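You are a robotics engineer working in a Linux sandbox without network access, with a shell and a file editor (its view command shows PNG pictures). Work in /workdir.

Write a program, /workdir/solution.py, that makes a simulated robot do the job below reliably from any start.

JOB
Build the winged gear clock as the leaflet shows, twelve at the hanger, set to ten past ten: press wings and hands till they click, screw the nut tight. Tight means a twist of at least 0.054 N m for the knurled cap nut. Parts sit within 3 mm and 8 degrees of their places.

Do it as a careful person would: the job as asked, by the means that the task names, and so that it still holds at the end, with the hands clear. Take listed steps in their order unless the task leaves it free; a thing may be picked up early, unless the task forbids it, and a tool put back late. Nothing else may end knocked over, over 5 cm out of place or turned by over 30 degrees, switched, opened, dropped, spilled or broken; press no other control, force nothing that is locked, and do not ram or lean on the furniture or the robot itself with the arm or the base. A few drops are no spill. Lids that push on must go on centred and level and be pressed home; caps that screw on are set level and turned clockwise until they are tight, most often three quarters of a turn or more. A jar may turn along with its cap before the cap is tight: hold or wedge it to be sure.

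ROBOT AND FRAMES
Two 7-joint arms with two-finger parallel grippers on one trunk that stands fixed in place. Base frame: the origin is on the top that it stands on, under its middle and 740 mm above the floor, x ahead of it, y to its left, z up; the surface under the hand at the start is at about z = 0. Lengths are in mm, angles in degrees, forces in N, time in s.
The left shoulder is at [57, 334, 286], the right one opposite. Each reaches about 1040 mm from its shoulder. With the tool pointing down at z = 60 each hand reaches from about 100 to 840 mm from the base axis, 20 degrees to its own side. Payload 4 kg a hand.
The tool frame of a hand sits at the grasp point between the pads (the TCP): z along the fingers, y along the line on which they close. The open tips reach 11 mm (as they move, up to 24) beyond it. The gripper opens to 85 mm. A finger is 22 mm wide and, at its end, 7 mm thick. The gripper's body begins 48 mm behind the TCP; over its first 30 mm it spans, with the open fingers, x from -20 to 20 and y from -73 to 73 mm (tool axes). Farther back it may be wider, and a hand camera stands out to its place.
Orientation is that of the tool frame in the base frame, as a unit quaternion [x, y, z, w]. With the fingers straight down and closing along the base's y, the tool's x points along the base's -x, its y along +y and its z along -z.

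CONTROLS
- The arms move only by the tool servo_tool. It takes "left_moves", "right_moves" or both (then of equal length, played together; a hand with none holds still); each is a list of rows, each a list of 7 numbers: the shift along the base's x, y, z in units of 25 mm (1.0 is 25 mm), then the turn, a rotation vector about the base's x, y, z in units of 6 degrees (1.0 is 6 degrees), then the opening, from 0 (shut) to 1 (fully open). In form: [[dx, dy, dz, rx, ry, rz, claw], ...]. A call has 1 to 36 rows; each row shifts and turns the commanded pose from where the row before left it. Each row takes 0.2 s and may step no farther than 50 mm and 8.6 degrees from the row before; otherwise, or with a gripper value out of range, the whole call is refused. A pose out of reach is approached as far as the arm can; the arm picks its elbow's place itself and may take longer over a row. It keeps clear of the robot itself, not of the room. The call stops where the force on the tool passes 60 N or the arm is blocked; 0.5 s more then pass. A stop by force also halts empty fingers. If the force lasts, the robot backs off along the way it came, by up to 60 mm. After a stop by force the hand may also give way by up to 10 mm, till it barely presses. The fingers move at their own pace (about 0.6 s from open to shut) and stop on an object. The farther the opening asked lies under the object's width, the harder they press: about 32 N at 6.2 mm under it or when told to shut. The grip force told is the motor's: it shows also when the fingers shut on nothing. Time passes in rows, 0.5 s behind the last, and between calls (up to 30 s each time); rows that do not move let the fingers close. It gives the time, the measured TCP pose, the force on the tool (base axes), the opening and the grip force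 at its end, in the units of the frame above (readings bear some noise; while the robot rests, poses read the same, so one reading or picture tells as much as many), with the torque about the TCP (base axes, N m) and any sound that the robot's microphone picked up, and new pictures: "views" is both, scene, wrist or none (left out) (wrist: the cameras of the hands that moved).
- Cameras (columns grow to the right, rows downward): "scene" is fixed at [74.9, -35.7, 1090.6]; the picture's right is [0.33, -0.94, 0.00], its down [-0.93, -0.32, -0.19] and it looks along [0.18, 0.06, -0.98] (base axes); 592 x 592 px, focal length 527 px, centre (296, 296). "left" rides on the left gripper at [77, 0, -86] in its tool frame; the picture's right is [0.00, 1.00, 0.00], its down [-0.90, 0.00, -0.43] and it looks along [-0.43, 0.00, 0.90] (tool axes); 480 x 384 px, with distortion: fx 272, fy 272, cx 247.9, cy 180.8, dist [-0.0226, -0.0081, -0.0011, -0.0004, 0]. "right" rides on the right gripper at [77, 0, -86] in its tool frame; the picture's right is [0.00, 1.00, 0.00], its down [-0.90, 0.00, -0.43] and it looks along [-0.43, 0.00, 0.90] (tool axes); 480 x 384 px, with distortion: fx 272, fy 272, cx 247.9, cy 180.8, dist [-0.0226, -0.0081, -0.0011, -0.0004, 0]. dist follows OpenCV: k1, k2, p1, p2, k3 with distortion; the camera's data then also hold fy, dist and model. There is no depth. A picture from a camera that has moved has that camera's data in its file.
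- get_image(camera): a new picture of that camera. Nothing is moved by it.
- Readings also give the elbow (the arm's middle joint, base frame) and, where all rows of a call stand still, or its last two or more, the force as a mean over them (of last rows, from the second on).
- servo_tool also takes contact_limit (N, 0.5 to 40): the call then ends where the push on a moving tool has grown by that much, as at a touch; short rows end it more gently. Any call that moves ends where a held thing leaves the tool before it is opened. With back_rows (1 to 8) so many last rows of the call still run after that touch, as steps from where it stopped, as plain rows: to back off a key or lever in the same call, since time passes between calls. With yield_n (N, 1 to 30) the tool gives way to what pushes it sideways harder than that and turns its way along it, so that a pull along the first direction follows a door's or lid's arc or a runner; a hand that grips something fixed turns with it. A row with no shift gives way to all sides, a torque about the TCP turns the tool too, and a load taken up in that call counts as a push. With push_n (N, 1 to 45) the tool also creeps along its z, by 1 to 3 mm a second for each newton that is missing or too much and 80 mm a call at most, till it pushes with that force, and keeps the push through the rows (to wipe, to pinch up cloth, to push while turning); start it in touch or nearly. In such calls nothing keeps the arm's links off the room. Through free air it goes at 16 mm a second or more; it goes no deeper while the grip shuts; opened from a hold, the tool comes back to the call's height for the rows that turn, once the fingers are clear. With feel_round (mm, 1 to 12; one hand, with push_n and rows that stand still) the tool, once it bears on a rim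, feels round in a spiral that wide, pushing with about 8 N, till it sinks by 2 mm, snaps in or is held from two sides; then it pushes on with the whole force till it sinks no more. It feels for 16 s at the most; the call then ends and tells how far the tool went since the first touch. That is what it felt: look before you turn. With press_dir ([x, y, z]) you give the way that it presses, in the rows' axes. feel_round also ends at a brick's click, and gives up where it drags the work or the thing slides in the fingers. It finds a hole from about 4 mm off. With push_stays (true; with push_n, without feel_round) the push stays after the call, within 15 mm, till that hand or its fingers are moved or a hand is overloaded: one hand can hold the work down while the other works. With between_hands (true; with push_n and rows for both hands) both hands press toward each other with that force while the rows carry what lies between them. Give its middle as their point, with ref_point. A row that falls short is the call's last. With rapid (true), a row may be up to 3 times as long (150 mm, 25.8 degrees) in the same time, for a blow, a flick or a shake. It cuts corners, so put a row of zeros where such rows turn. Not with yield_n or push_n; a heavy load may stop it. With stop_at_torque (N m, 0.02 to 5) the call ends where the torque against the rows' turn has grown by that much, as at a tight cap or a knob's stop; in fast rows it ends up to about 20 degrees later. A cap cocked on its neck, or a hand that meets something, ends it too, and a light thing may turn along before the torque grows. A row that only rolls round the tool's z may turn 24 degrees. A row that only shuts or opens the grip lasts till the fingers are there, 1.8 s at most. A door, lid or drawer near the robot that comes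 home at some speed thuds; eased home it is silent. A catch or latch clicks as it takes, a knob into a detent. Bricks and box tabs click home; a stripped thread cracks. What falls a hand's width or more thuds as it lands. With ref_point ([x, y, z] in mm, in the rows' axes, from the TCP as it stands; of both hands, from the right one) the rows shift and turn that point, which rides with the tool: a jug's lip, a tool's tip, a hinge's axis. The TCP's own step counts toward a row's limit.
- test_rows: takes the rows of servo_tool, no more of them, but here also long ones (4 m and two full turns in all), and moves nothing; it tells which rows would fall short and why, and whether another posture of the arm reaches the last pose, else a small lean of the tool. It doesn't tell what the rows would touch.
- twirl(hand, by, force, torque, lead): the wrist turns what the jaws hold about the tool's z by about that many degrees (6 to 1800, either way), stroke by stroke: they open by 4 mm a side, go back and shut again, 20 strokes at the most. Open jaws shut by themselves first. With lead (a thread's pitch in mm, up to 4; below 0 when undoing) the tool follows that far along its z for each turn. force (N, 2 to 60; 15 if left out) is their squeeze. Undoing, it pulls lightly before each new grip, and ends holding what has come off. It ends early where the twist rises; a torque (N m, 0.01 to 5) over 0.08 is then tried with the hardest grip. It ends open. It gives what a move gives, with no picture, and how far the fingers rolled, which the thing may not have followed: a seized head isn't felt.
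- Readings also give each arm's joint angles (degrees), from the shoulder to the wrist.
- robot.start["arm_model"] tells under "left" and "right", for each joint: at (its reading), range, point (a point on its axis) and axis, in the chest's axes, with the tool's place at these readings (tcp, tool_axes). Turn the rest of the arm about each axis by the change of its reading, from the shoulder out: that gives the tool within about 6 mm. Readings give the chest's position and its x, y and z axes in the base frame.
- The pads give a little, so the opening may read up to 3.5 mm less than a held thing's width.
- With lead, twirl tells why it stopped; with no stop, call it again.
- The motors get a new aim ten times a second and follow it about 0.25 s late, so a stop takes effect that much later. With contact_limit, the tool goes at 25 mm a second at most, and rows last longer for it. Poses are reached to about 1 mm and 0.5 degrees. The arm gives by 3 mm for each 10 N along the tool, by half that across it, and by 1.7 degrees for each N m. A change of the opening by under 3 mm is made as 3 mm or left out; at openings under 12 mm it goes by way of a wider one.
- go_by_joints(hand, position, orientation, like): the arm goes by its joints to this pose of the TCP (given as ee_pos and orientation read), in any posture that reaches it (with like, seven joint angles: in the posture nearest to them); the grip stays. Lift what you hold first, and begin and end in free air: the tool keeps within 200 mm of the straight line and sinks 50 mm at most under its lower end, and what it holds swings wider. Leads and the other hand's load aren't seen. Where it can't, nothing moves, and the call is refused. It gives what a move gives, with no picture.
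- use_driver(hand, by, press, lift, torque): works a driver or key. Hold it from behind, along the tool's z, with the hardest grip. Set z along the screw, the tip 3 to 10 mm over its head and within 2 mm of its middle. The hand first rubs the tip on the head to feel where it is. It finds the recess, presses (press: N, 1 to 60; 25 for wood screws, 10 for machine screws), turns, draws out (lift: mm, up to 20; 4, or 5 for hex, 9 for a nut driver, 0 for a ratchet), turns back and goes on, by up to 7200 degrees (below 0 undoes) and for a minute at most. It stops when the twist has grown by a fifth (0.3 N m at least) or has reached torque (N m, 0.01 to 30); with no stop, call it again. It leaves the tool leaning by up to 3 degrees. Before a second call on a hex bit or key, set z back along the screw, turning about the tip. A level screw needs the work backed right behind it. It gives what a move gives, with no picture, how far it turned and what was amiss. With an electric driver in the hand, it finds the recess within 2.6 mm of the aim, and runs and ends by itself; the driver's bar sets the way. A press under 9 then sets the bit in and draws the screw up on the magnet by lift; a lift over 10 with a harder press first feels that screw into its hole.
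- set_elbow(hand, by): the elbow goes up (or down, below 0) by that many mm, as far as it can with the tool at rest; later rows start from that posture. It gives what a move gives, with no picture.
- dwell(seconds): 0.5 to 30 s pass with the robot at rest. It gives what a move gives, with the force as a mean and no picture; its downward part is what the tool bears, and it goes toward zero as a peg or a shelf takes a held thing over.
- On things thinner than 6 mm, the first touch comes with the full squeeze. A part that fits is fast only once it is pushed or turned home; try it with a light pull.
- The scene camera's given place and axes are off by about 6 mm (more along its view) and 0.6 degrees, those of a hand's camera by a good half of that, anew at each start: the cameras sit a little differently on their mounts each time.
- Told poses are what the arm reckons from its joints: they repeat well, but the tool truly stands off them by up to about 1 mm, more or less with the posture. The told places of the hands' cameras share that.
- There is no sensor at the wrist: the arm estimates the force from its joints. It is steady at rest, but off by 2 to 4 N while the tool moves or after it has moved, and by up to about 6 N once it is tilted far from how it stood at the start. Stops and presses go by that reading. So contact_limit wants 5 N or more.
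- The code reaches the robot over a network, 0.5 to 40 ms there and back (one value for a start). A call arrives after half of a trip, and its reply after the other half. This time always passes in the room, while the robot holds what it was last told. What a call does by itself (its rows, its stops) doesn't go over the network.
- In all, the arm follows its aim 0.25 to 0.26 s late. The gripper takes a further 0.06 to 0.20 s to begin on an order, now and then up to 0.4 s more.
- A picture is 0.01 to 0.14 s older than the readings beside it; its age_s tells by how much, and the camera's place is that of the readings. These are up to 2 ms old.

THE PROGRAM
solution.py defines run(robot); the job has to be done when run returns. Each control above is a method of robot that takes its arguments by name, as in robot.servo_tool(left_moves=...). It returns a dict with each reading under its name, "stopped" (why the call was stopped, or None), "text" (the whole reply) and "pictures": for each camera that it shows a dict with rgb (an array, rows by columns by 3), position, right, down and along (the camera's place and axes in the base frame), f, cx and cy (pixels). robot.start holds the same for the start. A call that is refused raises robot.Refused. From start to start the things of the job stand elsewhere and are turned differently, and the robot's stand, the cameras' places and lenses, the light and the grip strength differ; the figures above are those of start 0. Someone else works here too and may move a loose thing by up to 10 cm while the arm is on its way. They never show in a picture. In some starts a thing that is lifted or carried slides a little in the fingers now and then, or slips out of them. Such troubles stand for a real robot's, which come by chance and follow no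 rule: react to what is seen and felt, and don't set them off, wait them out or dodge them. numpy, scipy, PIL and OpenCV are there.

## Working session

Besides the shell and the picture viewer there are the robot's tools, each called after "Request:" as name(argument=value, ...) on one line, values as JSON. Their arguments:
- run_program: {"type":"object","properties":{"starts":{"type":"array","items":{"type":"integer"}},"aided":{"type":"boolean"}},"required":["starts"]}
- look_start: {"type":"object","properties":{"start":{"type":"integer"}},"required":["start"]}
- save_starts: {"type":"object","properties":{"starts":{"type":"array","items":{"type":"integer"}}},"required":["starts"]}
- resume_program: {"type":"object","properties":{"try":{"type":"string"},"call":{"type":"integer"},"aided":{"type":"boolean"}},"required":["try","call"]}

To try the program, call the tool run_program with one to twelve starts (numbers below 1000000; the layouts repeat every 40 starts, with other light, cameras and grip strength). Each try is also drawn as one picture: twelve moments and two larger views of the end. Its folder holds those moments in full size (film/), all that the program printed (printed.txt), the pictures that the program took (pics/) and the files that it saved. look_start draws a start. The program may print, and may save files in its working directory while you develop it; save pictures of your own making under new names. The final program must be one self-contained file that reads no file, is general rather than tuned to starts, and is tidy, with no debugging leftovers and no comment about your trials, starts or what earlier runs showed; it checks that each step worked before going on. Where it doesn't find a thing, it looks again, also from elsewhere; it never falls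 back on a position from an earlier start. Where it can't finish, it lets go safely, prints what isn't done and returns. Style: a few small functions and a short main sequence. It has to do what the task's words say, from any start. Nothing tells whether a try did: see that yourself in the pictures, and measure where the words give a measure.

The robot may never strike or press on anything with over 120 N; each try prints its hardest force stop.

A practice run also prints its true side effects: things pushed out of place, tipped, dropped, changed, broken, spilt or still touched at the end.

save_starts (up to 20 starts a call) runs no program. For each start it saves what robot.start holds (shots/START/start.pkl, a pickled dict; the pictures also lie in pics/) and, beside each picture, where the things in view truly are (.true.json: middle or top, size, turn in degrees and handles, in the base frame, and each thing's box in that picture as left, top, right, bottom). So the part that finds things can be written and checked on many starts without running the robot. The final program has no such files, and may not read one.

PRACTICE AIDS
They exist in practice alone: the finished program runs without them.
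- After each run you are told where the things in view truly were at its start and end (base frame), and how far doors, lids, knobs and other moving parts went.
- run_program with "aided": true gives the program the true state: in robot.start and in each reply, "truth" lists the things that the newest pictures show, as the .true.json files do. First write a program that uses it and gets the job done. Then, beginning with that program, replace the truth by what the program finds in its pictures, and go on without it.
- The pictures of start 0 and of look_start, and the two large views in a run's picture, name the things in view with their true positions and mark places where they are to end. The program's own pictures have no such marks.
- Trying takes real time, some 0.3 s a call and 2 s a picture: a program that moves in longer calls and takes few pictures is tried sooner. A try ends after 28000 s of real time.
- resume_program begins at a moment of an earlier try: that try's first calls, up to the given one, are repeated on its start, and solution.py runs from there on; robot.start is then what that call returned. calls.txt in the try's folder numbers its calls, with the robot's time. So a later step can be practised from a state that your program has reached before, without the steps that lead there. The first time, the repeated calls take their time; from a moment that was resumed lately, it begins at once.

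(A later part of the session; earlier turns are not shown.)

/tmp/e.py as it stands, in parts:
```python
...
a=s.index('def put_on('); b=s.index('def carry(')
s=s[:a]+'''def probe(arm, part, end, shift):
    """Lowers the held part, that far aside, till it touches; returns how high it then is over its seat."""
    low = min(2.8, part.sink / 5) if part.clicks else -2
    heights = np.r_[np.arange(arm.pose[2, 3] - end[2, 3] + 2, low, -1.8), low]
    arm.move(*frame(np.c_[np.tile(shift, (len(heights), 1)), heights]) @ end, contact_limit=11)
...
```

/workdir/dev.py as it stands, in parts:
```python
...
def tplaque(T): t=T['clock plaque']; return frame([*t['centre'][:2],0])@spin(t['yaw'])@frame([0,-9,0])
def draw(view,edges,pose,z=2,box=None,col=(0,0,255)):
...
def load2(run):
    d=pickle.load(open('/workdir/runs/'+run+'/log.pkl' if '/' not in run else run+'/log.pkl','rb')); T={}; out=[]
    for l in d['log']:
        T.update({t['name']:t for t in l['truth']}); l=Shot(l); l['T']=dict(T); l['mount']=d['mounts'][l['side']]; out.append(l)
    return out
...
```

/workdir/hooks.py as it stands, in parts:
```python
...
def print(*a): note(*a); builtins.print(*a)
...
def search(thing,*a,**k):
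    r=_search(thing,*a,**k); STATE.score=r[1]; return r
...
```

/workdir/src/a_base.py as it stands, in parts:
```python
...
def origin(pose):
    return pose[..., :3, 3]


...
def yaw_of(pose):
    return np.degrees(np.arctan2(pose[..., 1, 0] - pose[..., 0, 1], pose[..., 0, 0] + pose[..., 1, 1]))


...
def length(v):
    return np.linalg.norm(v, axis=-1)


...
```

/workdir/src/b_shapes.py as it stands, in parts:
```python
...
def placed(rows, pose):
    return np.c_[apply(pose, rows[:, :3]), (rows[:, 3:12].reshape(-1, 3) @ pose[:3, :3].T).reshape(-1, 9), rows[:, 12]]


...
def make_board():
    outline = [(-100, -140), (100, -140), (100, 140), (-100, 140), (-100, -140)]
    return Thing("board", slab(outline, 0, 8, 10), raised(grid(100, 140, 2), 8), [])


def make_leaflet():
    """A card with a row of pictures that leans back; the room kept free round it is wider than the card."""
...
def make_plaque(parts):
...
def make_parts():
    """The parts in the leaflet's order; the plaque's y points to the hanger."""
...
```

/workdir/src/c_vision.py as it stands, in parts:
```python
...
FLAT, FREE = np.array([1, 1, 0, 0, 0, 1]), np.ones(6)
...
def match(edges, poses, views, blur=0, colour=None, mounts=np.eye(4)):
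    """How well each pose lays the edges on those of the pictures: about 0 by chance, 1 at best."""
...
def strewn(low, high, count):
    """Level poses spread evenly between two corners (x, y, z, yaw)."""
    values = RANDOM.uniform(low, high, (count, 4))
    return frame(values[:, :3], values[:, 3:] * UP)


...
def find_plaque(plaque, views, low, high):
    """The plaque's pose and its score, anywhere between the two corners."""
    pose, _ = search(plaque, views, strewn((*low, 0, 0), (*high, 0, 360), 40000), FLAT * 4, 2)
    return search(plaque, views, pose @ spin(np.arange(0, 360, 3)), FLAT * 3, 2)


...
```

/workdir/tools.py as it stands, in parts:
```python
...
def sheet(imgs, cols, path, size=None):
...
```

Request:
run_program(starts=[86,87,89,92,93,96,97,98,106,113,115,116], aided=true)

```text
start 86: the program ran to its end; ended at 1349 s after 682 calls; force stops 0; side effects: none; picture: runs/020_start86/film.png
truly, at the start (base frame, mm): clock plaque middle [358.0, -233.0, 32.0], turned -123.0 degrees; numeral ring middle [204.0, 52.0, 13.0], turned -140.0 degrees; large brass gear middle [356.0, -623.0, 14.0], turned -174.0 degrees; copper gear middle [243.0, -437.0, 14.0], turned 154.0 degrees; steel gear middle [341.0, -562.0, 14.0], turned -149.0 degrees; verdigris gear middle [249.0, -625.0, 14.0], turned -131.0 degrees; small black gear middle [227.0, -529.0, 14.0], turned -95.0 degrees; hour hand middle [288.0, -498.0, 12.0], turned 175.0 degrees; minute hand middle [434.0, -486.0, 12.0], turned 140.0 degrees; left wing middle [380.0, 183.0, 14.0], turned 1.0 degrees; right wing middle [431.0, 46.0, 14.0], turned 17.0 degrees; knurled cap nut middle [489.0, -620.0, 7.0], turned 3.0 degrees; clock leaflet middle [628.0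, -210.0, 133.0], turned -91.0 degrees; gear board middle [327.0, -537.0, 4.0], turned -95.0 degrees; ring board middle [338.0, 67.0, 4.0], turned -77.0 degrees
truly, at the end (base frame, mm): clock plaque middle [357.0, -234.0, 32.0], turned -124.0 degrees; numeral ring middle [350.0, -229.0, 23.0], turned -123.0 degrees; large brass gear middle [379.0, -216.0, 28.0], turned -64.0 degrees; copper gear middle [348.0, -263.0, 28.0], turned 92.0 degrees; steel gear middle [321.0, -210.0, 28.0], turned 146.0 degrees; verdigris gear middle [382.0, -247.0, 32.0], turned -33.0 degrees; small black gear middle [310.0, -234.0, 32.0], turned -4.0 degrees; hour hand middle [368.0, -223.0, 43.0], turned -69.0 degrees; minute hand middle [350.0, -259.0, 51.0], turned 179.0 degrees; left wing middle [438.0, -141.0, 24.0], turned -126.0 degrees; right wing middle [301.0, -345.0, 24.0], turned -123.0 degrees; knurled cap nut middle [350.0, -230.0, 62.0], turned 67.0 degrees; gear board middle [327.0, -537.0, 4.0], turned -95.0 degrees
truly, parts that move: door lever turns from 0 (shut) to 40 (open) degrees: -0 at the start, -0 to -0 on the way, -0 at the end
The clock is built.
drift 24.5 pictures 132 real 1910 cpu 172

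start 87: the program ran to its end; ended at 1467 s after 724 calls; force stops 0; side effects: none; picture: runs/020_start87/film.png
truly, at the start (base frame, mm): clock plaque middle [351.0, 99.0, 32.0], turned 46.0 degrees; numeral ring middle [217.0, 469.0, 13.0], turned -116.0 degrees; large brass gear middle [310.0, -239.0, 14.0], turned 72.0 degrees; copper gear middle [200.0, -118.0, 14.0], turned -92.0 degrees; steel gear middle [341.0, -178.0, 14.0], turned -89.0 degrees; verdigris gear middle [308.0, -300.0, 10.0], turned -47.0 degrees; small black gear middle [249.0, -206.0, 14.0], turned -167.0 degrees; hour hand middle [279.0, -151.0, 12.0], turned -179.0 degrees; minute hand middle [400.0, -136.0, 12.0], turned -179.0 degrees; left wing middle [425.0, 508.0, 10.0], turned -27.0 degrees; right wing middle [399.0, 373.0, 14.0], turned -33.0 degrees; knurled cap nut middle [391.0, -281.0, 15.0], turned -156.0 degrees; clock leaflet middle [631.0, 91.0, 133.0], turned -91.0 degrees; gear board middle [321.0, -187.0, 4.0], turned -89.0 degrees; ring board middle [292.0, 378.0, 4.0], turned -85.0 degrees; ledger paper pad middle [630.0, 610.0, 6.0], turned -93.0 degrees
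truly, at the end (base frame, mm): clock plaque middle [351.0, 100.0, 32.0], turned 46.0 degrees; numeral ring middle [357.0, 94.0, 23.0], turned 46.0 degrees; large brass gear middle [326.0, 85.0, 28.0], turned 47.0 degrees; copper gear middle [365.0, 127.0, 28.0], turned -26.0 degrees; steel gear middle [383.0, 69.0, 28.0], turned 45.0 degrees; verdigris gear middle [329.0, 116.0, 32.0], turned 136.0 degrees; small black gear middle [397.0, 91.0, 32.0], turned 137.0 degrees; hour hand middle [339.0, 91.0, 43.0], turned 100.0 degrees; minute hand middle [364.0, 122.0, 51.0], turned -13.0 degrees; left wing middle [255.0, 21.0, 24.0], turned 44.0 degrees; right wing middle [426.0, 198.0, 24.0], turned 47.0 degrees; knurled cap nut middle [357.0, 94.0, 62.0], turned -122.0 degrees
left wing: it is not in the fingers
The clock is built.
drift 20.3 pictures 143 real 1921 cpu 193

start 89: the program ran to its end; ended at 1455 s after 727 calls; force stops 0; side effects: none; picture: runs/020_start89/film.png
truly, at the start (base frame, mm): clock plaque middle [270.0, -248.0, 32.0], turned -74.0 degrees; numeral ring middle [216.0, 160.0, 13.0], turned -33.0 degrees; large brass gear middle [324.0, -587.0, 14.0], turned -100.0 degrees; copper gear middle [230.0, -443.0, 14.0], turned -119.0 degrees; steel gear middle [335.0, -525.0, 14.0], turned -100.0 degrees; verdigris gear middle [246.0, -570.0, 14.0], turned -24.0 degrees; small black gear middle [215.0, -513.0, 14.0], turned -100.0 degrees; hour hand middle [278.0, -486.0, 12.0], turned 170.0 degrees; minute hand middle [378.0, -449.0, 12.0], turned 49.0 degrees; left wing middle [401.0, 140.0, 14.0], turned -92.0 degrees; right wing middle [382.0, 26.0, 14.0], turned -91.0 degrees; knurled cap nut middle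 [390.0, -626.0, 15.0], turned 19.0 degrees; clock leaflet middle [617.0, -172.0, 133.0], turned -86.0 degrees; gear board middle [314.0, -529.0, 4.0], turned -100.0 degrees; ring board middle [294.0, 81.0, 4.0], turned -91.0 degrees; floral paper pad middle [630.0, -625.0, 6.0], turned -88.0 degrees
truly, at the end (base frame, mm): clock plaque middle [269.0, -249.0, 32.0], turned -74.0 degrees; numeral ring middle [260.0, -251.0, 23.0], turned -73.0 degrees; large brass gear middle [268.0, -220.0, 28.0], turned -13.0 degrees; copper gear middle [285.0, -275.0, 28.0], turned -73.0 degrees; steel gear middle [226.0, -261.0, 28.0], turned -74.0 degrees; verdigris gear middle [294.0, -238.0, 32.0], turned 17.0 degrees; small black gear middle [238.0, -284.0, 32.0], turned -83.0 degrees; hour hand middle [266.0, -234.0, 43.0], turned -16.0 degrees; minute hand middle [281.0, -272.0, 51.0], turned -136.0 degrees; left wing middle [248.0, -127.0, 24.0], turned -74.0 degrees; right wing middle [316.0, -363.0, 24.0], turned -74.0 degrees; knurled cap nut middle [260.0, -251.0, 62.0], turned 103.0 degrees; gear board middle [314.0, -529.0, 4.0], turned -100.0 degrees
truly, parts that move: door lever turns from 0 (shut) to 40 (open) degrees: -0 at the start, -0 to -0 on the way, -0 at the end
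The clock is built.
drift 27.0 pictures 135 real 2014 cpu 170

start 92: the program ran to its end; ended at 130 s after 65 calls; force stops 0; side effects: none; picture: runs/020_start92/film.png
truly, at the start (base frame, mm): clock plaque middle [259.0, 47.0, 32.0], turned -159.0 degrees; numeral ring middle [239.0, 457.0, 13.0], turned 125.0 degrees; large brass gear middle [376.0, -350.0, 11.0], turned -122.0 degrees; copper gear middle [223.0, -171.0, 14.0], turned 5.0 degrees; steel gear middle [386.0, -211.0, 14.0], turned 37.0 degrees; small black gear middle [240.0, -235.0, 14.0], turned -90.0 degrees; hour hand middle [302.0, -154.0, 12.0], turned -34.0 degrees; minute hand middle [455.0, -209.0, 12.0], turned 52.0 degrees; left wing middle [454.0, 440.0, 14.0], turned 24.0 degrees; right wing middle [428.0, 330.0, 14.0], turned -73.0 degrees; knurled cap nut middle [472.0, -318.0, 15.0], turned -3.0 degrees; clock leaflet middle [616.0, 50.0, 133.0], turned -93.0 degrees; ring board middle [320.0, 406.0, 4.0], turned -99.0 degrees; gear board middle [340.0, -235.0, 4.0], turned -90.0 degrees
truly, at the end (base frame, mm): clock plaque middle [259.0, 47.0, 32.0], turned -159.0 degrees; numeral ring middle [239.0, 457.0, 13.0], turned 125.0 degrees; large brass gear middle [376.0, -350.0, 11.0], turned -122.0 degrees; copper gear middle [223.0, -171.0, 14.0], turned 5.0 degrees; steel gear middle [386.0, -211.0, 14.0], turned 37.0 degrees; verdigris gear middle [140.0, -273.0, 6.0], turned 8.0 degrees; small black gear middle [240.0, -235.0, 14.0], turned -90.0 degrees; hour hand middle [302.0, -154.0, 12.0], turned -34.0 degrees; minute hand middle [455.0, -209.0, 12.0], turned 52.0 degrees; left wing middle [454.0, 440.0, 14.0], turned 24.0 degrees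; right wing middle [428.0, 330.0, 14.0], turned -73.0 degrees; knurled cap nut middle [472.0, -318.0, 15.0], turned -3.0 degrees
the plaque, the boards and the leaflet are not all in sight
Not done: steel gear, copper gear, brass gear, numeral ring, left wing, right wing, black gear, verdigris gear, hour hand, minute hand, cap nut
drift 7.4 pictures 16 real 179 cpu 41

start 93: the program ran to its end; ended at 1478 s after 737 calls; force stops 0; side effects: none; picture: runs/020_start93/film.png
truly, at the start (base frame, mm): clock plaque middle [255.0, 82.0, 32.0], turned -55.0 degrees; numeral ring middle [229.0, 402.0, 13.0], turned -18.0 degrees; large brass gear middle [328.0, -327.0, 13.0], turned -81.0 degrees; copper gear middle [226.0, -157.0, 14.0], turned -94.0 degrees; steel gear middle [359.0, -200.0, 14.0], turned 0.0 degrees; verdigris gear middle [218.0, -314.0, 14.0], turned -157.0 degrees; small black gear middle [249.0, -243.0, 14.0], turned -3.0 degrees; hour hand middle [315.0, -148.0, 12.0], turned -20.0 degrees; minute hand middle [381.0, -127.0, 12.0], turned 5.0 degrees; left wing middle [449.0, 466.0, 14.0], turned -118.0 degrees; right wing middle [406.0, 337.0, 14.0], turned 33.0 degrees; knurled cap nut middle [445.0, -313.0, 15.0], turned 93.0 degrees; clock leaflet middle [618.0, 42.0, 133.0], turned -88.0 degrees; ring board middle [323.0, 417.0, 4.0], turned -97.0 degrees; gear board middle [321.0, -222.0, 4.0], turned -94.0 degrees; floral paper pad middle [630.0, -325.0, 6.0], turned -88.0 degrees
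truly, at the end (base frame, mm): clock plaque middle [254.0, 82.0, 32.0], turned -55.0 degrees; numeral ring middle [249.0, 77.0, 23.0], turned -54.0 degrees; large brass gear middle [245.0, 109.0, 28.0], turned 65.0 degrees; copper gear middle [278.0, 63.0, 28.0], turned -54.0 degrees; steel gear middle [218.0, 57.0, 28.0], turned 123.0 degrees; verdigris gear middle [275.0, 100.0, 32.0], turned -55.0 degrees; small black gear middle [237.0, 39.0, 32.0], turned 4.0 degrees; hour hand middle [248.0, 96.0, 43.0], turned 0.0 degrees; minute hand middle [274.0, 64.0, 51.0], turned -116.0 degrees; left wing middle [195.0, 191.0, 24.0], turned -54.0 degrees; right wing middle [336.0, -12.0, 24.0], turned -56.0 degrees; knurled cap nut middle [247.0, 77.0, 62.0], turned 155.0 degrees
copper gear: the arm stopped on its way
cap nut: the arm stopped on its way
The clock is built.
drift 26.5 pictures 146 real 1888 cpu 183

start 96: the program ran to its end; ended at 1828 s after 906 calls; force stops 0; side effects: none; picture: runs/020_start96/film.png
truly, at the start (base frame, mm): clock plaque middle [368.0, 134.0, 32.0], turned 174.0 degrees; numeral ring middle [234.0, 407.0, 13.0], turned 116.0 degrees; large brass gear middle [353.0, -341.0, 11.0], turned 169.0 degrees; copper gear middle [280.0, -179.0, 14.0], turned -176.0 degrees; steel gear middle [351.0, -281.0, 14.0], turned 97.0 degrees; verdigris gear middle [249.0, -313.0, 14.0], turned -38.0 degrees; small black gear middle [197.0, -279.0, 14.0], turned -92.0 degrees; hour hand middle [298.0, -114.0, 12.0], turned 11.0 degrees; minute hand middle [416.0, -172.0, 12.0], turned 156.0 degrees; left wing middle [464.0, 484.0, 14.0], turned -109.0 degrees; right wing middle [469.0, 351.0, 14.0], turned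 -6.0 degrees; knurled cap nut middle [456.0, -339.0, 9.0], turned -148.0 degrees; ring board middle [361.0, 383.0, 4.0], turned -88.0 degrees; clock leaflet middle [628.0, 77.0, 133.0], turned -89.0 degrees; gear board middle [320.0, -222.0, 4.0], turned -94.0 degrees; ledger paper pad middle [630.0, 560.0, 6.0], turned -93.0 degrees
truly, at the end (base frame, mm): clock plaque middle [368.0, 136.0, 32.0], turned 174.0 degrees; numeral ring middle [368.0, 144.0, 23.0], turned 174.0 degrees; large brass gear middle [394.0, 125.0, 28.0], turned -179.0 degrees; copper gear middle [338.0, 130.0, 28.0], turned -52.0 degrees; steel gear middle [373.0, 179.0, 28.0], turned -98.0 degrees; verdigris gear middle [368.0, 108.0, 32.0], turned -96.0 degrees; small black gear middle [346.0, 177.0, 32.0], turned -96.0 degrees; hour hand middle [382.0, 131.0, 43.0], turned -133.0 degrees; minute hand middle [341.0, 133.0, 51.0], turned 112.0 degrees; left wing middle [488.0, 107.0, 24.0], turned 171.0 degrees; right wing middle [243.0, 136.0, 24.0], turned 173.0 degrees; knurled cap nut middle [368.0, 144.0, 62.0], turned -147.0 degrees
The clock is built.
drift 29.0 pictures 177 real 2192 cpu 255

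start 97: the program ran to its end; ended at 1525 s after 756 calls; force stops 0; side effects: none; picture: runs/020_start97/film.png
truly, at the start (base frame, mm): clock plaque middle [301.0, -238.0, 32.0], turned -77.0 degrees; numeral ring middle [207.0, 25.0, 13.0], turned 55.0 degrees; large brass gear middle [345.0, -616.0, 14.0], turned -34.0 degrees; copper gear middle [209.0, -478.0, 14.0], turned 0.0 degrees; steel gear middle [348.0, -547.0, 14.0], turned -8.0 degrees; verdigris gear middle [203.0, -648.0, 12.0], turned -58.0 degrees; small black gear middle [200.0, -543.0, 14.0], turned -84.0 degrees; hour hand middle [254.0, -501.0, 12.0], turned -174.0 degrees; minute hand middle [345.0, -430.0, 14.0], turned 129.0 degrees; left wing middle [386.0, 172.0, 12.0], turned -76.0 degrees; right wing middle [408.0, -15.0, 14.0], turned -41.0 degrees; knurled cap nut middle [411.0, -562.0, 15.0], turned 51.0 degrees; gear board middle [300.0, -533.0, 4.0], turned -84.0 degrees; clock leaflet middle [592.0, -134.0, 133.0], turned -83.0 degrees; floral paper pad middle [630.0, -625.0, 6.0], turned -88.0 degrees; ring board middle [280.0, 53.0, 4.0], turned -88.0 degrees
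truly, at the end (base frame, mm): clock plaque middle [297.0, -236.0, 32.0], turned -78.0 degrees; numeral ring middle [290.0, -238.0, 23.0], turned -77.0 degrees; large brass gear middle [299.0, -207.0, 28.0], turned 42.0 degrees; copper gear middle [312.0, -263.0, 28.0], turned -6.0 degrees; steel gear middle [254.0, -245.0, 28.0], turned 12.0 degrees; verdigris gear middle [323.0, -227.0, 32.0], turned 13.0 degrees; small black gear middle [265.0, -269.0, 32.0], turned -53.0 degrees; hour hand middle [297.0, -221.0, 43.0], turned -25.0 degrees; minute hand middle [310.0, -258.0, 51.0], turned -133.0 degrees; left wing middle [286.0, -113.0, 24.0], turned -79.0 degrees; right wing middle [337.0, -353.0, 24.0], turned -77.0 degrees; knurled cap nut middle [289.0, -238.0, 62.0], turned 32.0 degrees; gear board middle [300.0, -533.0, 4.0], turned -84.0 degrees
right wing: the arm stopped on its way
The clock is built.
drift 30.2 pictures 141 real 2063 cpu 184

start 98: the program ran to its end; ended at 1524 s after 750 calls; force stops 0; side effects: none; picture: runs/020_start98/film.png
truly, at the start (base frame, mm): clock plaque middle [299.0, 61.0, 32.0], turned 1.0 degrees; numeral ring middle [212.0, 299.0, 13.0], turned 13.0 degrees; large brass gear middle [305.0, -323.0, 14.0], turned -139.0 degrees; copper gear middle [261.0, -129.0, 13.0], turned -82.0 degrees; steel gear middle [344.0, -227.0, 14.0], turned -92.0 degrees; verdigris gear middle [199.0, -295.0, 14.0], turned -4.0 degrees; small black gear middle [224.0, -231.0, 14.0], turned -92.0 degrees; hour hand middle [283.0, -196.0, 12.0], turned 178.0 degrees; minute hand middle [460.0, -133.0, 12.0], turned -56.0 degrees; left wing middle [433.0, 422.0, 14.0], turned -93.0 degrees; right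 wing middle [387.0, 278.0, 14.0], turned 90.0 degrees; knurled cap nut middle [401.0, -347.0, 9.0], turned 176.0 degrees; clock leaflet middle [617.0, 40.0, 133.0], turned -92.0 degrees; gear board middle [324.0, -234.0, 4.0], turned -92.0 degrees; ring board middle [308.0, 322.0, 4.0], turned -80.0 degrees
truly, at the end (base frame, mm): clock plaque middle [299.0, 60.0, 32.0], turned 1.0 degrees; numeral ring middle [300.0, 52.0, 23.0], turned 1.0 degrees; large brass gear middle [271.0, 67.0, 28.0], turned 60.0 degrees; copper gear middle [328.0, 69.0, 28.0], turned -72.0 degrees; steel gear middle [299.0, 15.0, 28.0], turned 0.0 degrees; verdigris gear middle [295.0, 87.0, 32.0], turned -105.0 degrees; small black gear middle [325.0, 21.0, 32.0], turned -89.0 degrees; hour hand middle [283.0, 62.0, 43.0], turned 56.0 degrees; minute hand middle [324.0, 65.0, 51.0], turned -62.0 degrees; left wing middle [175.0, 72.0, 24.0], turned 0.0 degrees; right wing middle [421.0, 76.0, 24.0], turned 2.0 degrees; knurled cap nut middle [299.0, 51.0, 62.0], turned 170.0 degrees
The clock is built.
drift 37.5 pictures 145 real 1938 cpu 190

start 106: the program ran to its end; ended at 1526 s after 760 calls; force stops 0; side effects: none; picture: runs/020_start106/film.png
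truly, at the start (base frame, mm): clock plaque middle [354.0, -226.0, 32.0], turned 17.0 degrees; numeral ring middle [208.0, 80.0, 13.0], turned -48.0 degrees; large brass gear middle [325.0, -596.0, 14.0], turned -89.0 degrees; copper gear middle [195.0, -454.0, 14.0], turned -56.0 degrees; steel gear middle [324.0, -533.0, 14.0], turned -89.0 degrees; verdigris gear middle [201.0, -637.0, 14.0], turned -115.0 degrees; small black gear middle [189.0, -509.0, 14.0], turned -111.0 degrees; hour hand middle [262.0, -505.0, 12.0], turned -179.0 degrees; minute hand middle [341.0, -469.0, 12.0], turned 83.0 degrees; left wing middle [481.0, 107.0, 13.0], turned 158.0 degrees; right wing middle [425.0, 5.0, 14.0], turned -90.0 degrees; knurled cap nut middle [426.0, -568.0, 15.0], turned 47.0 degrees; ring board middle [336.0, 59.0, 4.0], turned -90.0 degrees; gear board middle [304.0, -541.0, 4.0], turned -89.0 degrees; floral paper pad middle [630.0, -625.0, 6.0], turned -88.0 degrees; clock leaflet middle [623.0, -255.0, 133.0], turned -91.0 degrees
truly, at the end (base frame, mm): clock plaque middle [353.0, -227.0, 32.0], turned 17.0 degrees; numeral ring middle [357.0, -235.0, 23.0], turned 17.0 degrees; large brass gear middle [325.0, -228.0, 28.0], turned 17.0 degrees; copper gear middle [379.0, -210.0, 28.0], turned 15.0 degrees; steel gear middle [366.0, -269.0, 28.0], turned 106.0 degrees; small black gear middle [390.0, -257.0, 32.0], turned -13.0 degrees; minute hand middle [377.0, -214.0, 51.0], turned -45.0 degrees; left wing middle [231.0, -249.0, 24.0], turned 17.0 degrees; right wing middle [467.0, -177.0, 24.0], turned 18.0 degrees; knurled cap nut middle [356.0, -235.0, 62.0], turned 126.0 degrees; gear board middle [304.0, -541.0, 4.0], turned -89.0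 degrees
right wing: it did not go onto its pin
The clock is built.
drift 28.9 pictures 141 real 2137 cpu 180

start 113: the program ran to its end; ended at 1412 s after 701 calls; force stops 0; side effects: none; picture: runs/020_start113/film.png
truly, at the start (base frame, mm): clock plaque middle [255.0, 165.0, 32.0], turned 22.0 degrees; numeral ring middle [280.0, 516.0, 13.0], turned -13.0 degrees; large brass gear middle [331.0, -246.0, 14.0], turned -98.0 degrees; copper gear middle [242.0, -79.0, 14.0], turned -112.0 degrees; steel gear middle [339.0, -184.0, 14.0], turned -98.0 degrees; verdigris gear middle [211.0, -233.0, 14.0], turned -98.0 degrees; small black gear middle [266.0, -218.0, 14.0], turned -159.0 degrees; hour hand middle [321.0, -106.0, 12.0], turned 51.0 degrees; minute hand middle [421.0, -115.0, 12.0], turned -135.0 degrees; left wing middle [451.0, 503.0, 14.0], turned -115.0 degrees; right wing middle [415.0, 392.0, 14.0], turned -91.0 degrees; knurled cap nut middle [433.0, -281.0, 15.0], turned 25.0 degrees; clock leaflet middle [616.0, 117.0, 133.0], turned -90.0 degrees; ring board middle [328.0, 446.0, 4.0], turned -91.0 degrees; gear board middle [318.0, -189.0, 4.0], turned -98.0 degrees; ledger paper pad middle [630.0, 610.0, 6.0], turned -93.0 degrees
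truly, at the end (base frame, mm): clock plaque middle [255.0, 164.0, 32.0], turned 22.0 degrees; numeral ring middle [259.0, 156.0, 23.0], turned 22.0 degrees; large brass gear middle [226.0, 161.0, 28.0], turned -39.0 degrees; copper gear middle [279.0, 183.0, 28.0], turned 21.0 degrees; steel gear middle [272.0, 123.0, 28.0], turned -160.0 degrees; verdigris gear middle [242.0, 189.0, 32.0], turned -68.0 degrees; small black gear middle [293.0, 138.0, 32.0], turned -40.0 degrees; hour hand middle [240.0, 160.0, 43.0], turned 79.0 degrees; minute hand middle [277.0, 179.0, 51.0], turned -39.0 degrees; left wing middle [136.0, 132.0, 24.0], turned 21.0 degrees; right wing middle [365.0, 223.0, 24.0], turned 21.0 degrees; knurled cap nut middle [258.0, 156.0, 62.0], turned 133.0 degrees
The clock is built.
drift 36.5 pictures 132 real 1939 cpu 170

start 115: the program ran to its end; ended at 1435 s after 710 calls; force stops 0; side effects: none; picture: runs/020_start115/film.png
truly, at the start (base frame, mm): clock plaque middle [285.0, 77.0, 32.0], turned -136.0 degrees; numeral ring middle [249.0, 482.0, 13.0], turned -79.0 degrees; large brass gear middle [309.0, -323.0, 14.0], turned 130.0 degrees; copper gear middle [193.0, -158.0, 14.0], turned -119.0 degrees; steel gear middle [362.0, -227.0, 14.0], turned 153.0 degrees; verdigris gear middle [218.0, -293.0, 14.0], turned -86.0 degrees; small black gear middle [214.0, -235.0, 14.0], turned -86.0 degrees; hour hand middle [269.0, -195.0, 12.0], turned -176.0 degrees; minute hand middle [422.0, -142.0, 12.0], turned 116.0 degrees; left wing middle [460.0, 472.0, 14.0], turned -81.0 degrees; right wing middle [435.0, 348.0, 14.0], turned 34.0 degrees; knurled cap nut middle [487.0, -326.0, 7.0], turned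 -156.0 degrees; clock leaflet middle [610.0, 94.0, 133.0], turned -91.0 degrees; gear board middle [314.0, -228.0, 4.0], turned -86.0 degrees; ring board middle [327.0, 415.0, 4.0], turned -97.0 degrees; floral paper pad middle [630.0, -325.0, 6.0], turned -88.0 degrees
truly, at the end (base frame, mm): clock plaque middle [285.0, 77.0, 32.0], turned -135.0 degrees; numeral ring middle [279.0, 83.0, 23.0], turned -135.0 degrees; large brass gear middle [310.0, 91.0, 28.0], turned 163.0 degrees; copper gear middle [270.0, 50.0, 28.0], turned -136.0 degrees; steel gear middle [254.0, 108.0, 28.0], turned 132.0 degrees; verdigris gear middle [307.0, 60.0, 32.0], turned -136.0 degrees; small black gear middle [240.0, 87.0, 32.0], turned -135.0 degrees; hour hand middle [298.0, 86.0, 43.0], turned -81.0 degrees; minute hand middle [271.0, 55.0, 51.0], turned 164.0 degrees; left wing middle [383.0, 152.0, 24.0], turned -138.0 degrees; right wing middle [208.0, -20.0, 24.0], turned -135.0 degrees
The clock is built.
drift 26.6 pictures 136 real 1882 cpu 177

start 116: the program ran to its end; ended at 1420 s after 690 calls; force stops 0; side effects: none; picture: runs/020_start116/film.png
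truly, at the start (base frame, mm): clock plaque middle [279.0, 87.0, 32.0], turned -77.0 degrees; numeral ring middle [211.0, 373.0, 13.0], turned -180.0 degrees; large brass gear middle [304.0, -340.0, 14.0], turned -87.0 degrees; copper gear middle [188.0, -211.0, 14.0], turned -77.0 degrees; steel gear middle [331.0, -270.0, 14.0], turned 147.0 degrees; verdigris gear middle [228.0, -339.0, 14.0], turned -156.0 degrees; small black gear middle [201.0, -267.0, 14.0], turned -77.0 degrees; hour hand middle [249.0, -219.0, 12.0], turned -167.0 degrees; minute hand middle [347.0, -159.0, 12.0], turned 28.0 degrees; left wing middle [372.0, 458.0, 14.0], turned 100.0 degrees; right wing middle [421.0, 343.0, 14.0], turned -152.0 degrees; knurled cap nut middle [491.0, -228.0, 7.0], turned 149.0 degrees; clock leaflet middle [611.0, 52.0, 133.0], turned -91.0 degrees; gear board middle [299.0, -245.0, 4.0], turned -77.0 degrees; ring board middle [289.0, 391.0, 4.0], turned -89.0 degrees; floral paper pad middle [630.0, -325.0, 6.0], turned -88.0 degrees
truly, at the end (base frame, mm): clock plaque middle [278.0, 87.0, 32.0], turned -77.0 degrees; numeral ring middle [270.0, 85.0, 23.0], turned -77.0 degrees; large brass gear middle [279.0, 116.0, 28.0], turned -137.0 degrees; copper gear middle [293.0, 60.0, 28.0], turned -78.0 degrees; steel gear middle [235.0, 76.0, 28.0], turned -168.0 degrees; verdigris gear middle [304.0, 97.0, 32.0], turned -76.0 degrees; small black gear middle [246.0, 53.0, 32.0], turned -137.0 degrees; hour hand middle [276.0, 102.0, 43.0], turned -21.0 degrees; minute hand middle [290.0, 63.0, 51.0], turned -138.0 degrees; left wing middle [263.0, 210.0, 24.0], turned -76.0 degrees; right wing middle [321.0, -29.0, 24.0], turned -74.0 degrees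; knurled cap nut middle [270.0, 85.0, 62.0], turned -83.0 degrees
The clock is built.
drift 31.1 pictures 130 real 1901 cpu 168
```

```bash
cd /workdir; cat runs/020_start92/log.txt | head -30; ls runs/020_start92 runs/020_start92/pics | head -60; cat dev.py; cat tools.py | head -60
```

```text
the plaque, the boards and the leaflet are not all in sight
Not done: steel gear, copper gear, brass gear, numeral ring, left wing, right wing, black gear, verdigris gear, hour hand, minute hand, cap nut
drift 7.4 pictures 16 real 179 cpu 41
runs/020_start92:
calls.txt
film
film.png
log.pkl
log.txt
pics
printed.txt
solution.py

runs/020_start92/pics:
000_left.json
000_left.png
000_right.json
000_right.png
000_scene.json
000_scene.png
009_left.json
009_left.png
013_left.json
013_left.png
016_left.json
016_left.png
020_left.json
020_left.png
027_right.json
027_right.png
031_right.json
031_right.png
035_right.json
035_right.png
038_right.json
038_right.png
046_left.json
046_left.png
049_left.json
049_left.png
053_left.json
053_left.png
056_left.json
056_left.png
064_right.json
064_right.png
067_right.json
067_right.png
071_right.json
071_right.png
074_right.json
074_right.png
import pickle,glob,time,sys,types
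for f in ('a_base','b_shapes','c_vision','d_arm','e_plan','f_bench'): exec(compile(open(f'/workdir/src/{f}.py').read(),f,'exec'))
from tools import sheet
np.set_printoptions(precision=2,suppress=True,linewidth=170)
RUNS=sorted(glob.glob('/workdir/runs/00[789]*'))
def load(run):
    log=pickle.load(open(run+'/log.pkl','rb'))
    arms={s:types.SimpleNamespace(mount=np.eye(4),side=s) for s in ('left','right')}
    try:
        for s,m in pickle.load(open(run+'/mounts.pkl','rb')).items(): arms[s].mount=m
    except FileNotFoundError: pass
    T={}
    for l in log:
        A=arms[l['side']]; A.pose=l['pose']; A.width=l['width']
        l['view']=View(l['pic'],A); T.update({t['name']:t for t in l['truth']}); l['T']=dict(T)
    return log,arms
def tplaque(T): t=T['clock plaque']; return frame([*t['centre'][:2],0])@spin(t['yaw'])@frame([0,-9,0])
def draw(view,edges,pose,z=2,box=None,col=(0,0,255)):
    P=apply(pose,edges[:,:3]); eye=origin(inv(pose)@view.pose)
    a,b=[((eye-edges[:,:3])*n).sum(1)>0 for n in (edges[:,6:9],edges[:,9:12])]
    w=(a^b)+(a&b)*edges[:,12]
    uv=view.pixels(P); im=view.rgb[:,:,::-1].copy(); im=np.uint8(255*(im/255)**.75); im[view.clear==0]=im[view.clear==0]*[.85,1,0.6]+[30,0,0]
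    o=np.zeros(2) if box is None else uv.mean(0)-box
    sz=(int(480*z),int(384*z)) if box is None else (int(2*box*z),)*2
    im=cv2.warpAffine(im,np.array([[z,0,-o[0]*z],[0,z,-o[1]*z]]),sz,flags=cv2.INTER_CUBIC)
    for p,k in zip((uv-o)*z,w):
        if k>0 and abs(p).max()<3000: cv2.circle(im,(int(p[0]*16),int(p[1]*16)),14,col if k==1 else (0,255,0),-1,cv2.LINE_AA,4)
    return im
NAME={'brass gear':'large brass gear','black gear':'small black gear','cap nut':'knurled cap nut'}
OFF={'left wing':(25,-17),'right wing':(-25,-17),'hour hand':(0,-18.5),'minute hand':(0,-29.5)}
def perr(p,P,T):
    t=T[NAME.get(p.name,p.name)]; o=OFF.get(p.name,(0,0))
    return apply(P,[[-o[0],-o[1],p.hub.height/2]])[0]-t['centre'],tilt_of(P)-t['tilt'],wrap(yaw_of(P)-t['yaw'],360/p.symmetry)*(t['tilt']<60 and 'cap' not in p.name)
def flat(t): return frame([*t['centre'][:2],0])@spin(t['yaw'])
def tpose(p,T):
    t=T[NAME.get(p.name,p.name)]; o=OFF.get(p.name,(0,0))
    return frame(t['centre'])@spin(t['yaw'])@frame([o[0],o[1],-p.hub.height/2])
class Shot(dict):
    def __missing__(s,k):
        if k=='view':
            pic=dict(s['pic']); pic['rgb']=cv2.imdecode(pic['rgb'],1)
            A=types.SimpleNamespace(mount=s['mount'],side=s['side'],pose=s['pose'],width=s['width'])
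            s[k]=View(pic,A); return s[k]
        raise KeyError(k)
def load2(run):
    d=pickle.load(open('/workdir/runs/'+run+'/log.pkl' if '/' not in run else run+'/log.pkl','rb')); T={}; out=[]
    for l in d['log']:
        T.update({t['name']:t for t in l['truth']}); l=Shot(l); l['T']=dict(T); l['mount']=d['mounts'][l['side']]; out.append(l)
    return out
def load1(run):
    log=pickle.load(open(run+'/log.pkl','rb')); T={}; out=[]
    try: M=pickle.load(open(run+'/mounts.pkl','rb'))
    except FileNotFoundError: M={}
    for l in log:
        T.update({t['name']:t for t in l['truth']}); l=Shot(l); l['T']=dict(T); l['mount']=M.get(l['side'],np.eye(4))
        l['pic']=dict(l['pic']); l['pic']['rgb']=cv2.imencode('.png',l['pic']['rgb'])[1]; out.append(l)
    return out
import numpy as np, cv2, json, pickle, glob
def sheet(imgs, cols, path, size=None):
    if size: imgs=[cv2.resize(i,size,interpolation=cv2.INTER_AREA if size[0]<i.shape[1] else cv2.INTER_CUBIC) for i in imgs]
    h=max(i.shape[0] for i in imgs); w=max(i.shape[1] for i in imgs)
    rows=(len(imgs)+cols-1)//cols
    S=np.zeros((rows*h,cols*w,3),np.uint8)
    for k,i in enumerate(imgs):
        if i.ndim==2: i=cv2.cvtColor(i,cv2.COLOR_GRAY2BGR)
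        S[k//cols*h:k//cols*h+i.shape[0],k%cols*w:k%cols*w+i.shape[1]]=i
    cv2.imwrite(path,S)
def project(pic, P):
    P=np.asarray(P,float)-np.asarray(pic['position'])
    x=P@np.asarray(pic['right']); y=P@np.asarray(pic['down']); z=P@np.asarray(pic['along'])
    x=x/z; y=y/z
    if 'dist' in pic:
        k1,k2,p1,p2,k3=pic['dist']; r2=x*x+y*y; g=1+k1*r2+k2*r2*r2+k3*r2**3
        x,y=x*g+2*p1*x*y+p2*(r2+2*x*x), y*g+p1*(r2+2*y*y)+2*p2*x*y
    return np.stack([pic['f']*x+pic['cx'], pic.get('fy',pic['f'])*y+pic['cy']],-1)
def crop(pic,P,h=60,z=3,gamma=0.7):
    u,v=project(pic,P)
    M=np.array([[z,0,(h-u)*z],[0,z,(h-v)*z]])
    im=cv2.warpAffine(pic['rgb'][:,:,::-1].copy(),M,(int(2*h*z),int(2*h*z)),flags=cv2.INTER_CUBIC)
    return (255*(im/255.)**gamma).astype(np.uint8)
def truth(s):
    T={}
    for c in ['scene','left','right']:
        for t in json.load(open(f'shots/{s%40}/pics/000_{c}.true.json'))['things']: T[t['name']]=t
    return T
from scipy.spatial.transform import Rotation as Rot
def rz(a): return Rot.from_euler('z', a, degrees=True).as_matrix()
def rectify(pic,o,R,h,res,z=0):
    g=np.arange(-h,h,res)+res/2
    X,Y=np.meshgrid(g,-g)
    P=np.stack([X,Y,np.full_like(X,z)],-1)@R.T+o
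    uv=project(pic,P).astype(np.float32)-0.5
    return cv2.remap(pic['rgb'][:,:,::-1].copy(),uv[...,0],uv[...,1],cv2.INTER_CUBIC)
def grid(im,h,res,step=10):
    im=im.copy()
    for k in np.arange(-int(h/step)*step,h,step):
        c=int((k+h)/res)
        col=(0,0,255) if k==0 else (255,128,0)
        o=im.copy(); cv2.line(o,(c,0),(c,im.shape[0]),col,1); cv2.line(o,(0,c),(im.shape[1],c),col,1)
        im=cv2.addWeighted(im,.6,o,.4,0)
    return im
def elevation(pic,foot,w=10,z0=10,z1=70,res=0.1,gamma=.7):
    d=np.asarray(foot)-pic['position']; d[2]=0; d/=np.linalg.norm(d); r=np.array([d[1],-d[0],0])
    U,Z=np.meshgrid(np.arange(-w,w,res)+res/2,np.arange(z1,z0,-res)-res/2)
    P=np.array([foot[0],foot[1],0])+U[...,None]*r+Z[...,None]*np.array([0,0,1.])
    uv=project(pic,P).astype(np.float32)-.5
    im=cv2.remap(pic['rgb'][:,:,::-1].copy(),uv[...,0],uv[...,1],cv2.INTER_CUBIC)
    im=(255*(im/255.)**gamma).astype(np.uint8)
    for z in range(int(z0),int(z1)):
        y=int((z1-z)/res); cv2.line(im,(0,y),(14 if z%5==0 else 6,y),(0,0,255),1)
        if z%5==0: cv2.putText(im,str(z),(16,y+4),0,.4,(0,0,255))
    for u in range(-int(w),int(w)+1): c=int((u+w)/res); cv2.line(im,(c,0),(c,14 if u%5==0 else 6),(255,0,0),1)
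    cv2.line(im,(int(w/res),0),(int(w/res),im.shape[0]),(255,0,0),1)
    return im
def campic(pic,d):
    Rc=np.stack([pic['right'],pic['down'],pic['along']],1)
    p=pic['position']+Rc@d[:3]; Rc=Rc@Rot.from_rotvec(np.radians(d[3:])).as_matrix()
```

```bash
cd /workdir; cat > t50.py <<'EOF'
from dev import *
L=load2('020_start92'); V=[l['view'] for l in L]; T=L[-1]['T']
pl=make_plaque(make_parts()); bd=make_board(); lf=make_leaflet()
print({k:(v['centre'],v['yaw']) for k,v in T.items() if 'board' in k or 'clock' in k})
for views in V[:8],V:
    P,s=find_plaque(pl,views,(100,-420),(500,320)); print('plaque',origin(P),yaw_of(P),s,'true',match(pl.edges,tplaque(T)[None],views))
    seeds=strewn((200,-700,0,60),(450,600,0,120),60000); B=[]
    for i in range(2):
        b,s=search(bd,views,seeds,FLAT*4,2); seeds=seeds[length(origin(seeds)-origin(b))>250]; print('board',origin(b),yaw_of(b),s); B.append(b)
    F,s=search(lf,views,strewn((500,-450,0,-110),(720,350,0,-70),40000),FLAT*4,2); print('leaflet',origin(F),yaw_of(F),s)
ims=[]
for v in V[:8]:
    E=np.vstack([placed(pl.edges,P),placed(bd.edges,B[0]),placed(bd.edges,B[1]),placed(lf.edges,F)])
    ims.append(draw(v,E,np.eye(4),z=1))
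sheet(ims,4,'v/a.png')
EOF
timeout 500 python t50.py
```

```text
{'clock plaque': ([259.0, 47.0, 32.0], -159.0), 'ring board': ([320.0, 406.0, 4.0], -99.0), 'clock leaflet': ([616.0, 50.0, 133.0], -93.0), 'gear board': ([340.0, -235.0, 4.0], -90.0)}
plaque [249.35  51.46  -0.  ] -158.49164150615914 0.23549704 true [0.13]
board [ 341.01 -237.11    0.  ] 89.66190870146711 0.3940175
board [315.11 403.32  -0.  ] 80.71433663995946 0.4527152
leaflet [613.8   46.39   0.  ] -93.61091241603043 0.33141205
plaque [249.55  52.34   0.  ] -158.88292695570257 0.23531118 true [0.13]
board [ 340.95 -237.64   -0.  ] 89.72794271869142 0.39323348
board [315.16 403.56   0.  ] 80.65506758388774 0.41300067
leaflet [614.    47.79  -0.  ] -93.5863096172615 0.33785915
```

View /workdir/v/a.png

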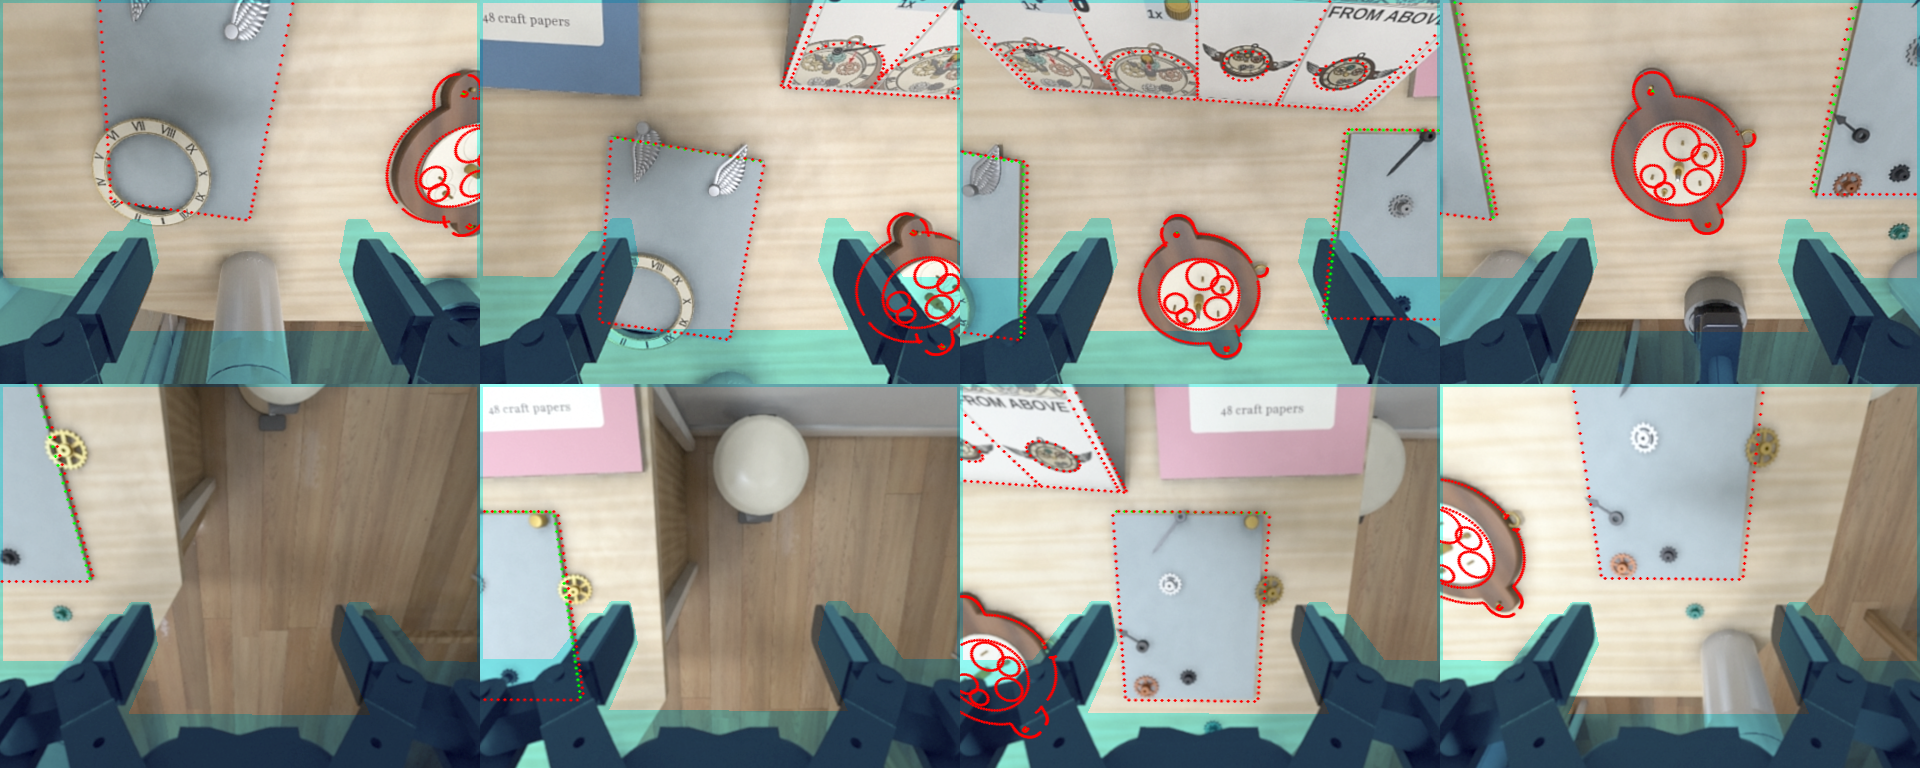

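```bash
cd /workdir; cat > t51.py <<'EOF'
from dev import *
pl=make_plaque(make_parts()); bd=make_board(); lf=make_leaflet()
runs=sorted(glob.glob('runs/020*')+glob.glob('runs/019*'))[int(sys.argv[1])::2]
for r in runs:
    L=load2(r)[:8]
    for l in L: l['mount']=np.eye(4)
    views=[l['view'] for l in L]; T=L[-1]['T']
    P,s=find_plaque(pl,views,(100,-420),(500,320))
    seeds=strewn((100,-420,0,0),(500,320,0,360),40000); _,f=search(pl,views,seeds[length(origin(seeds)-origin(P))>130],FLAT*4,2)
    o='%s plaque %.2f (b1 %.2f) false %.2f'%(r[5:],s,match(pl.edges,P[None],views,1)[0],f)
    seeds=strewn((200,-700,0,60),(450,600,0,120),60000); o+=' boards'
    for i in range(3):
        b,s=search(bd,views,seeds,FLAT*4,2); seeds=seeds[length(origin(seeds)-origin(b))>250]; o+=' %.2f'%s
    seeds=strewn((500,-450,0,-110),(720,350,0,-70),40000)
    F,s=search(lf,views,seeds,FLAT*4,2); _,f=search(lf,views,seeds[length(origin(seeds)-origin(F))>60],FLAT*4,2)
    print(o,'leaflet %.2f false %.2f'%(s,f),flush=True)
EOF
(timeout 560 python t51.py 0 > o0.txt & timeout 560 python t51.py 1 > o1.txt; wait); cat o0.txt o1.txt
```

```text
019_start40 plaque 0.36 (b1 0.43) false 0.10 boards 0.59 0.47 0.29 leaflet 0.40 false 0.28
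019_start43 plaque 0.33 (b1 0.43) false 0.12 boards 0.50 0.49 0.28 leaflet 0.34 false 0.25
019_start54 plaque 0.44 (b1 0.51) false 0.09 boards 0.51 0.59 0.27 leaflet 0.38 false 0.25
019_start71 plaque 0.42 (b1 0.47) false 0.12 boards 0.62 0.45 0.26 leaflet 0.41 false 0.31
019_start73 plaque 0.40 (b1 0.46) false 0.08 boards 0.66 0.40 0.15 leaflet 0.35 false 0.25
019_start77 plaque 0.36 (b1 0.44) false 0.07 boards 0.56 0.48 0.14 leaflet 0.41 false 0.30
020_start106 plaque 0.32 (b1 0.39) false 0.14 boards 0.50 0.41 0.28 leaflet 0.34 false 0.24
020_start115 plaque 0.34 (b1 0.42) false 0.08 boards 0.53 0.51 0.23 leaflet 0.40 false 0.27
020_start86 plaque 0.28 (b1 0.39) false 0.15 boards 0.48 0.49 0.28 leaflet 0.30 false 0.21
020_start89 plaque 0.37 (b1 0.43) false 0.13 boards 0.56 0.55 0.27 leaflet 0.38 false 0.24
020_start93 plaque 0.27 (b1 0.35) false 0.08 boards 0.41 0.31 0.27 leaflet 0.31 false 0.22
020_start97 plaque 0.39 (b1 0.48) false 0.16 boards 0.54 0.53 0.29 leaflet 0.36 false 0.23
019_start42 plaque 0.38 (b1 0.45) false 0.13 boards 0.54 0.52 0.31 leaflet 0.38 false 0.25
019_start45 plaque 0.25 (b1 0.34) false 0.12 boards 0.51 0.35 0.30 leaflet 0.36 false 0.25
019_start62 plaque 0.40 (b1 0.46) false 0.13 boards 0.57 0.43 0.30 leaflet 0.38 false 0.26
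019_start72 plaque 0.34 (b1 0.43) false 0.14 boards 0.50 0.46 0.16 leaflet 0.39 false 0.27
019_start74 plaque 0.36 (b1 0.44) false 0.09 boards 0.49 0.53 0.26 leaflet 0.34 false 0.26
019_start79 plaque 0.37 (b1 0.46) false 0.09 boards 0.47 0.53 0.17 leaflet 0.34 false 0.24
020_start113 plaque 0.31 (b1 0.40) false 0.10 boards 0.48 0.46 0.17 leaflet 0.40 false 0.28
020_start116 plaque 0.41 (b1 0.45) false 0.08 boards 0.57 0.39 0.20 leaflet 0.36 false 0.26
020_start87 plaque 0.31 (b1 0.40) false 0.08 boards 0.58 0.43 0.19 leaflet 0.37 false 0.24
020_start92 plaque 0.24 (b1 0.32) false 0.07 boards 0.39 0.45 0.22 leaflet 0.33 false 0.25
020_start96 plaque 0.26 (b1 0.34) false 0.07 boards 0.47 0.43 0.18 leaflet 0.31 false 0.20
020_start98 plaque 0.36 (b1 0.43) false 0.15 boards 0.60 0.45 0.22 leaflet 0.34 false 0.25
```

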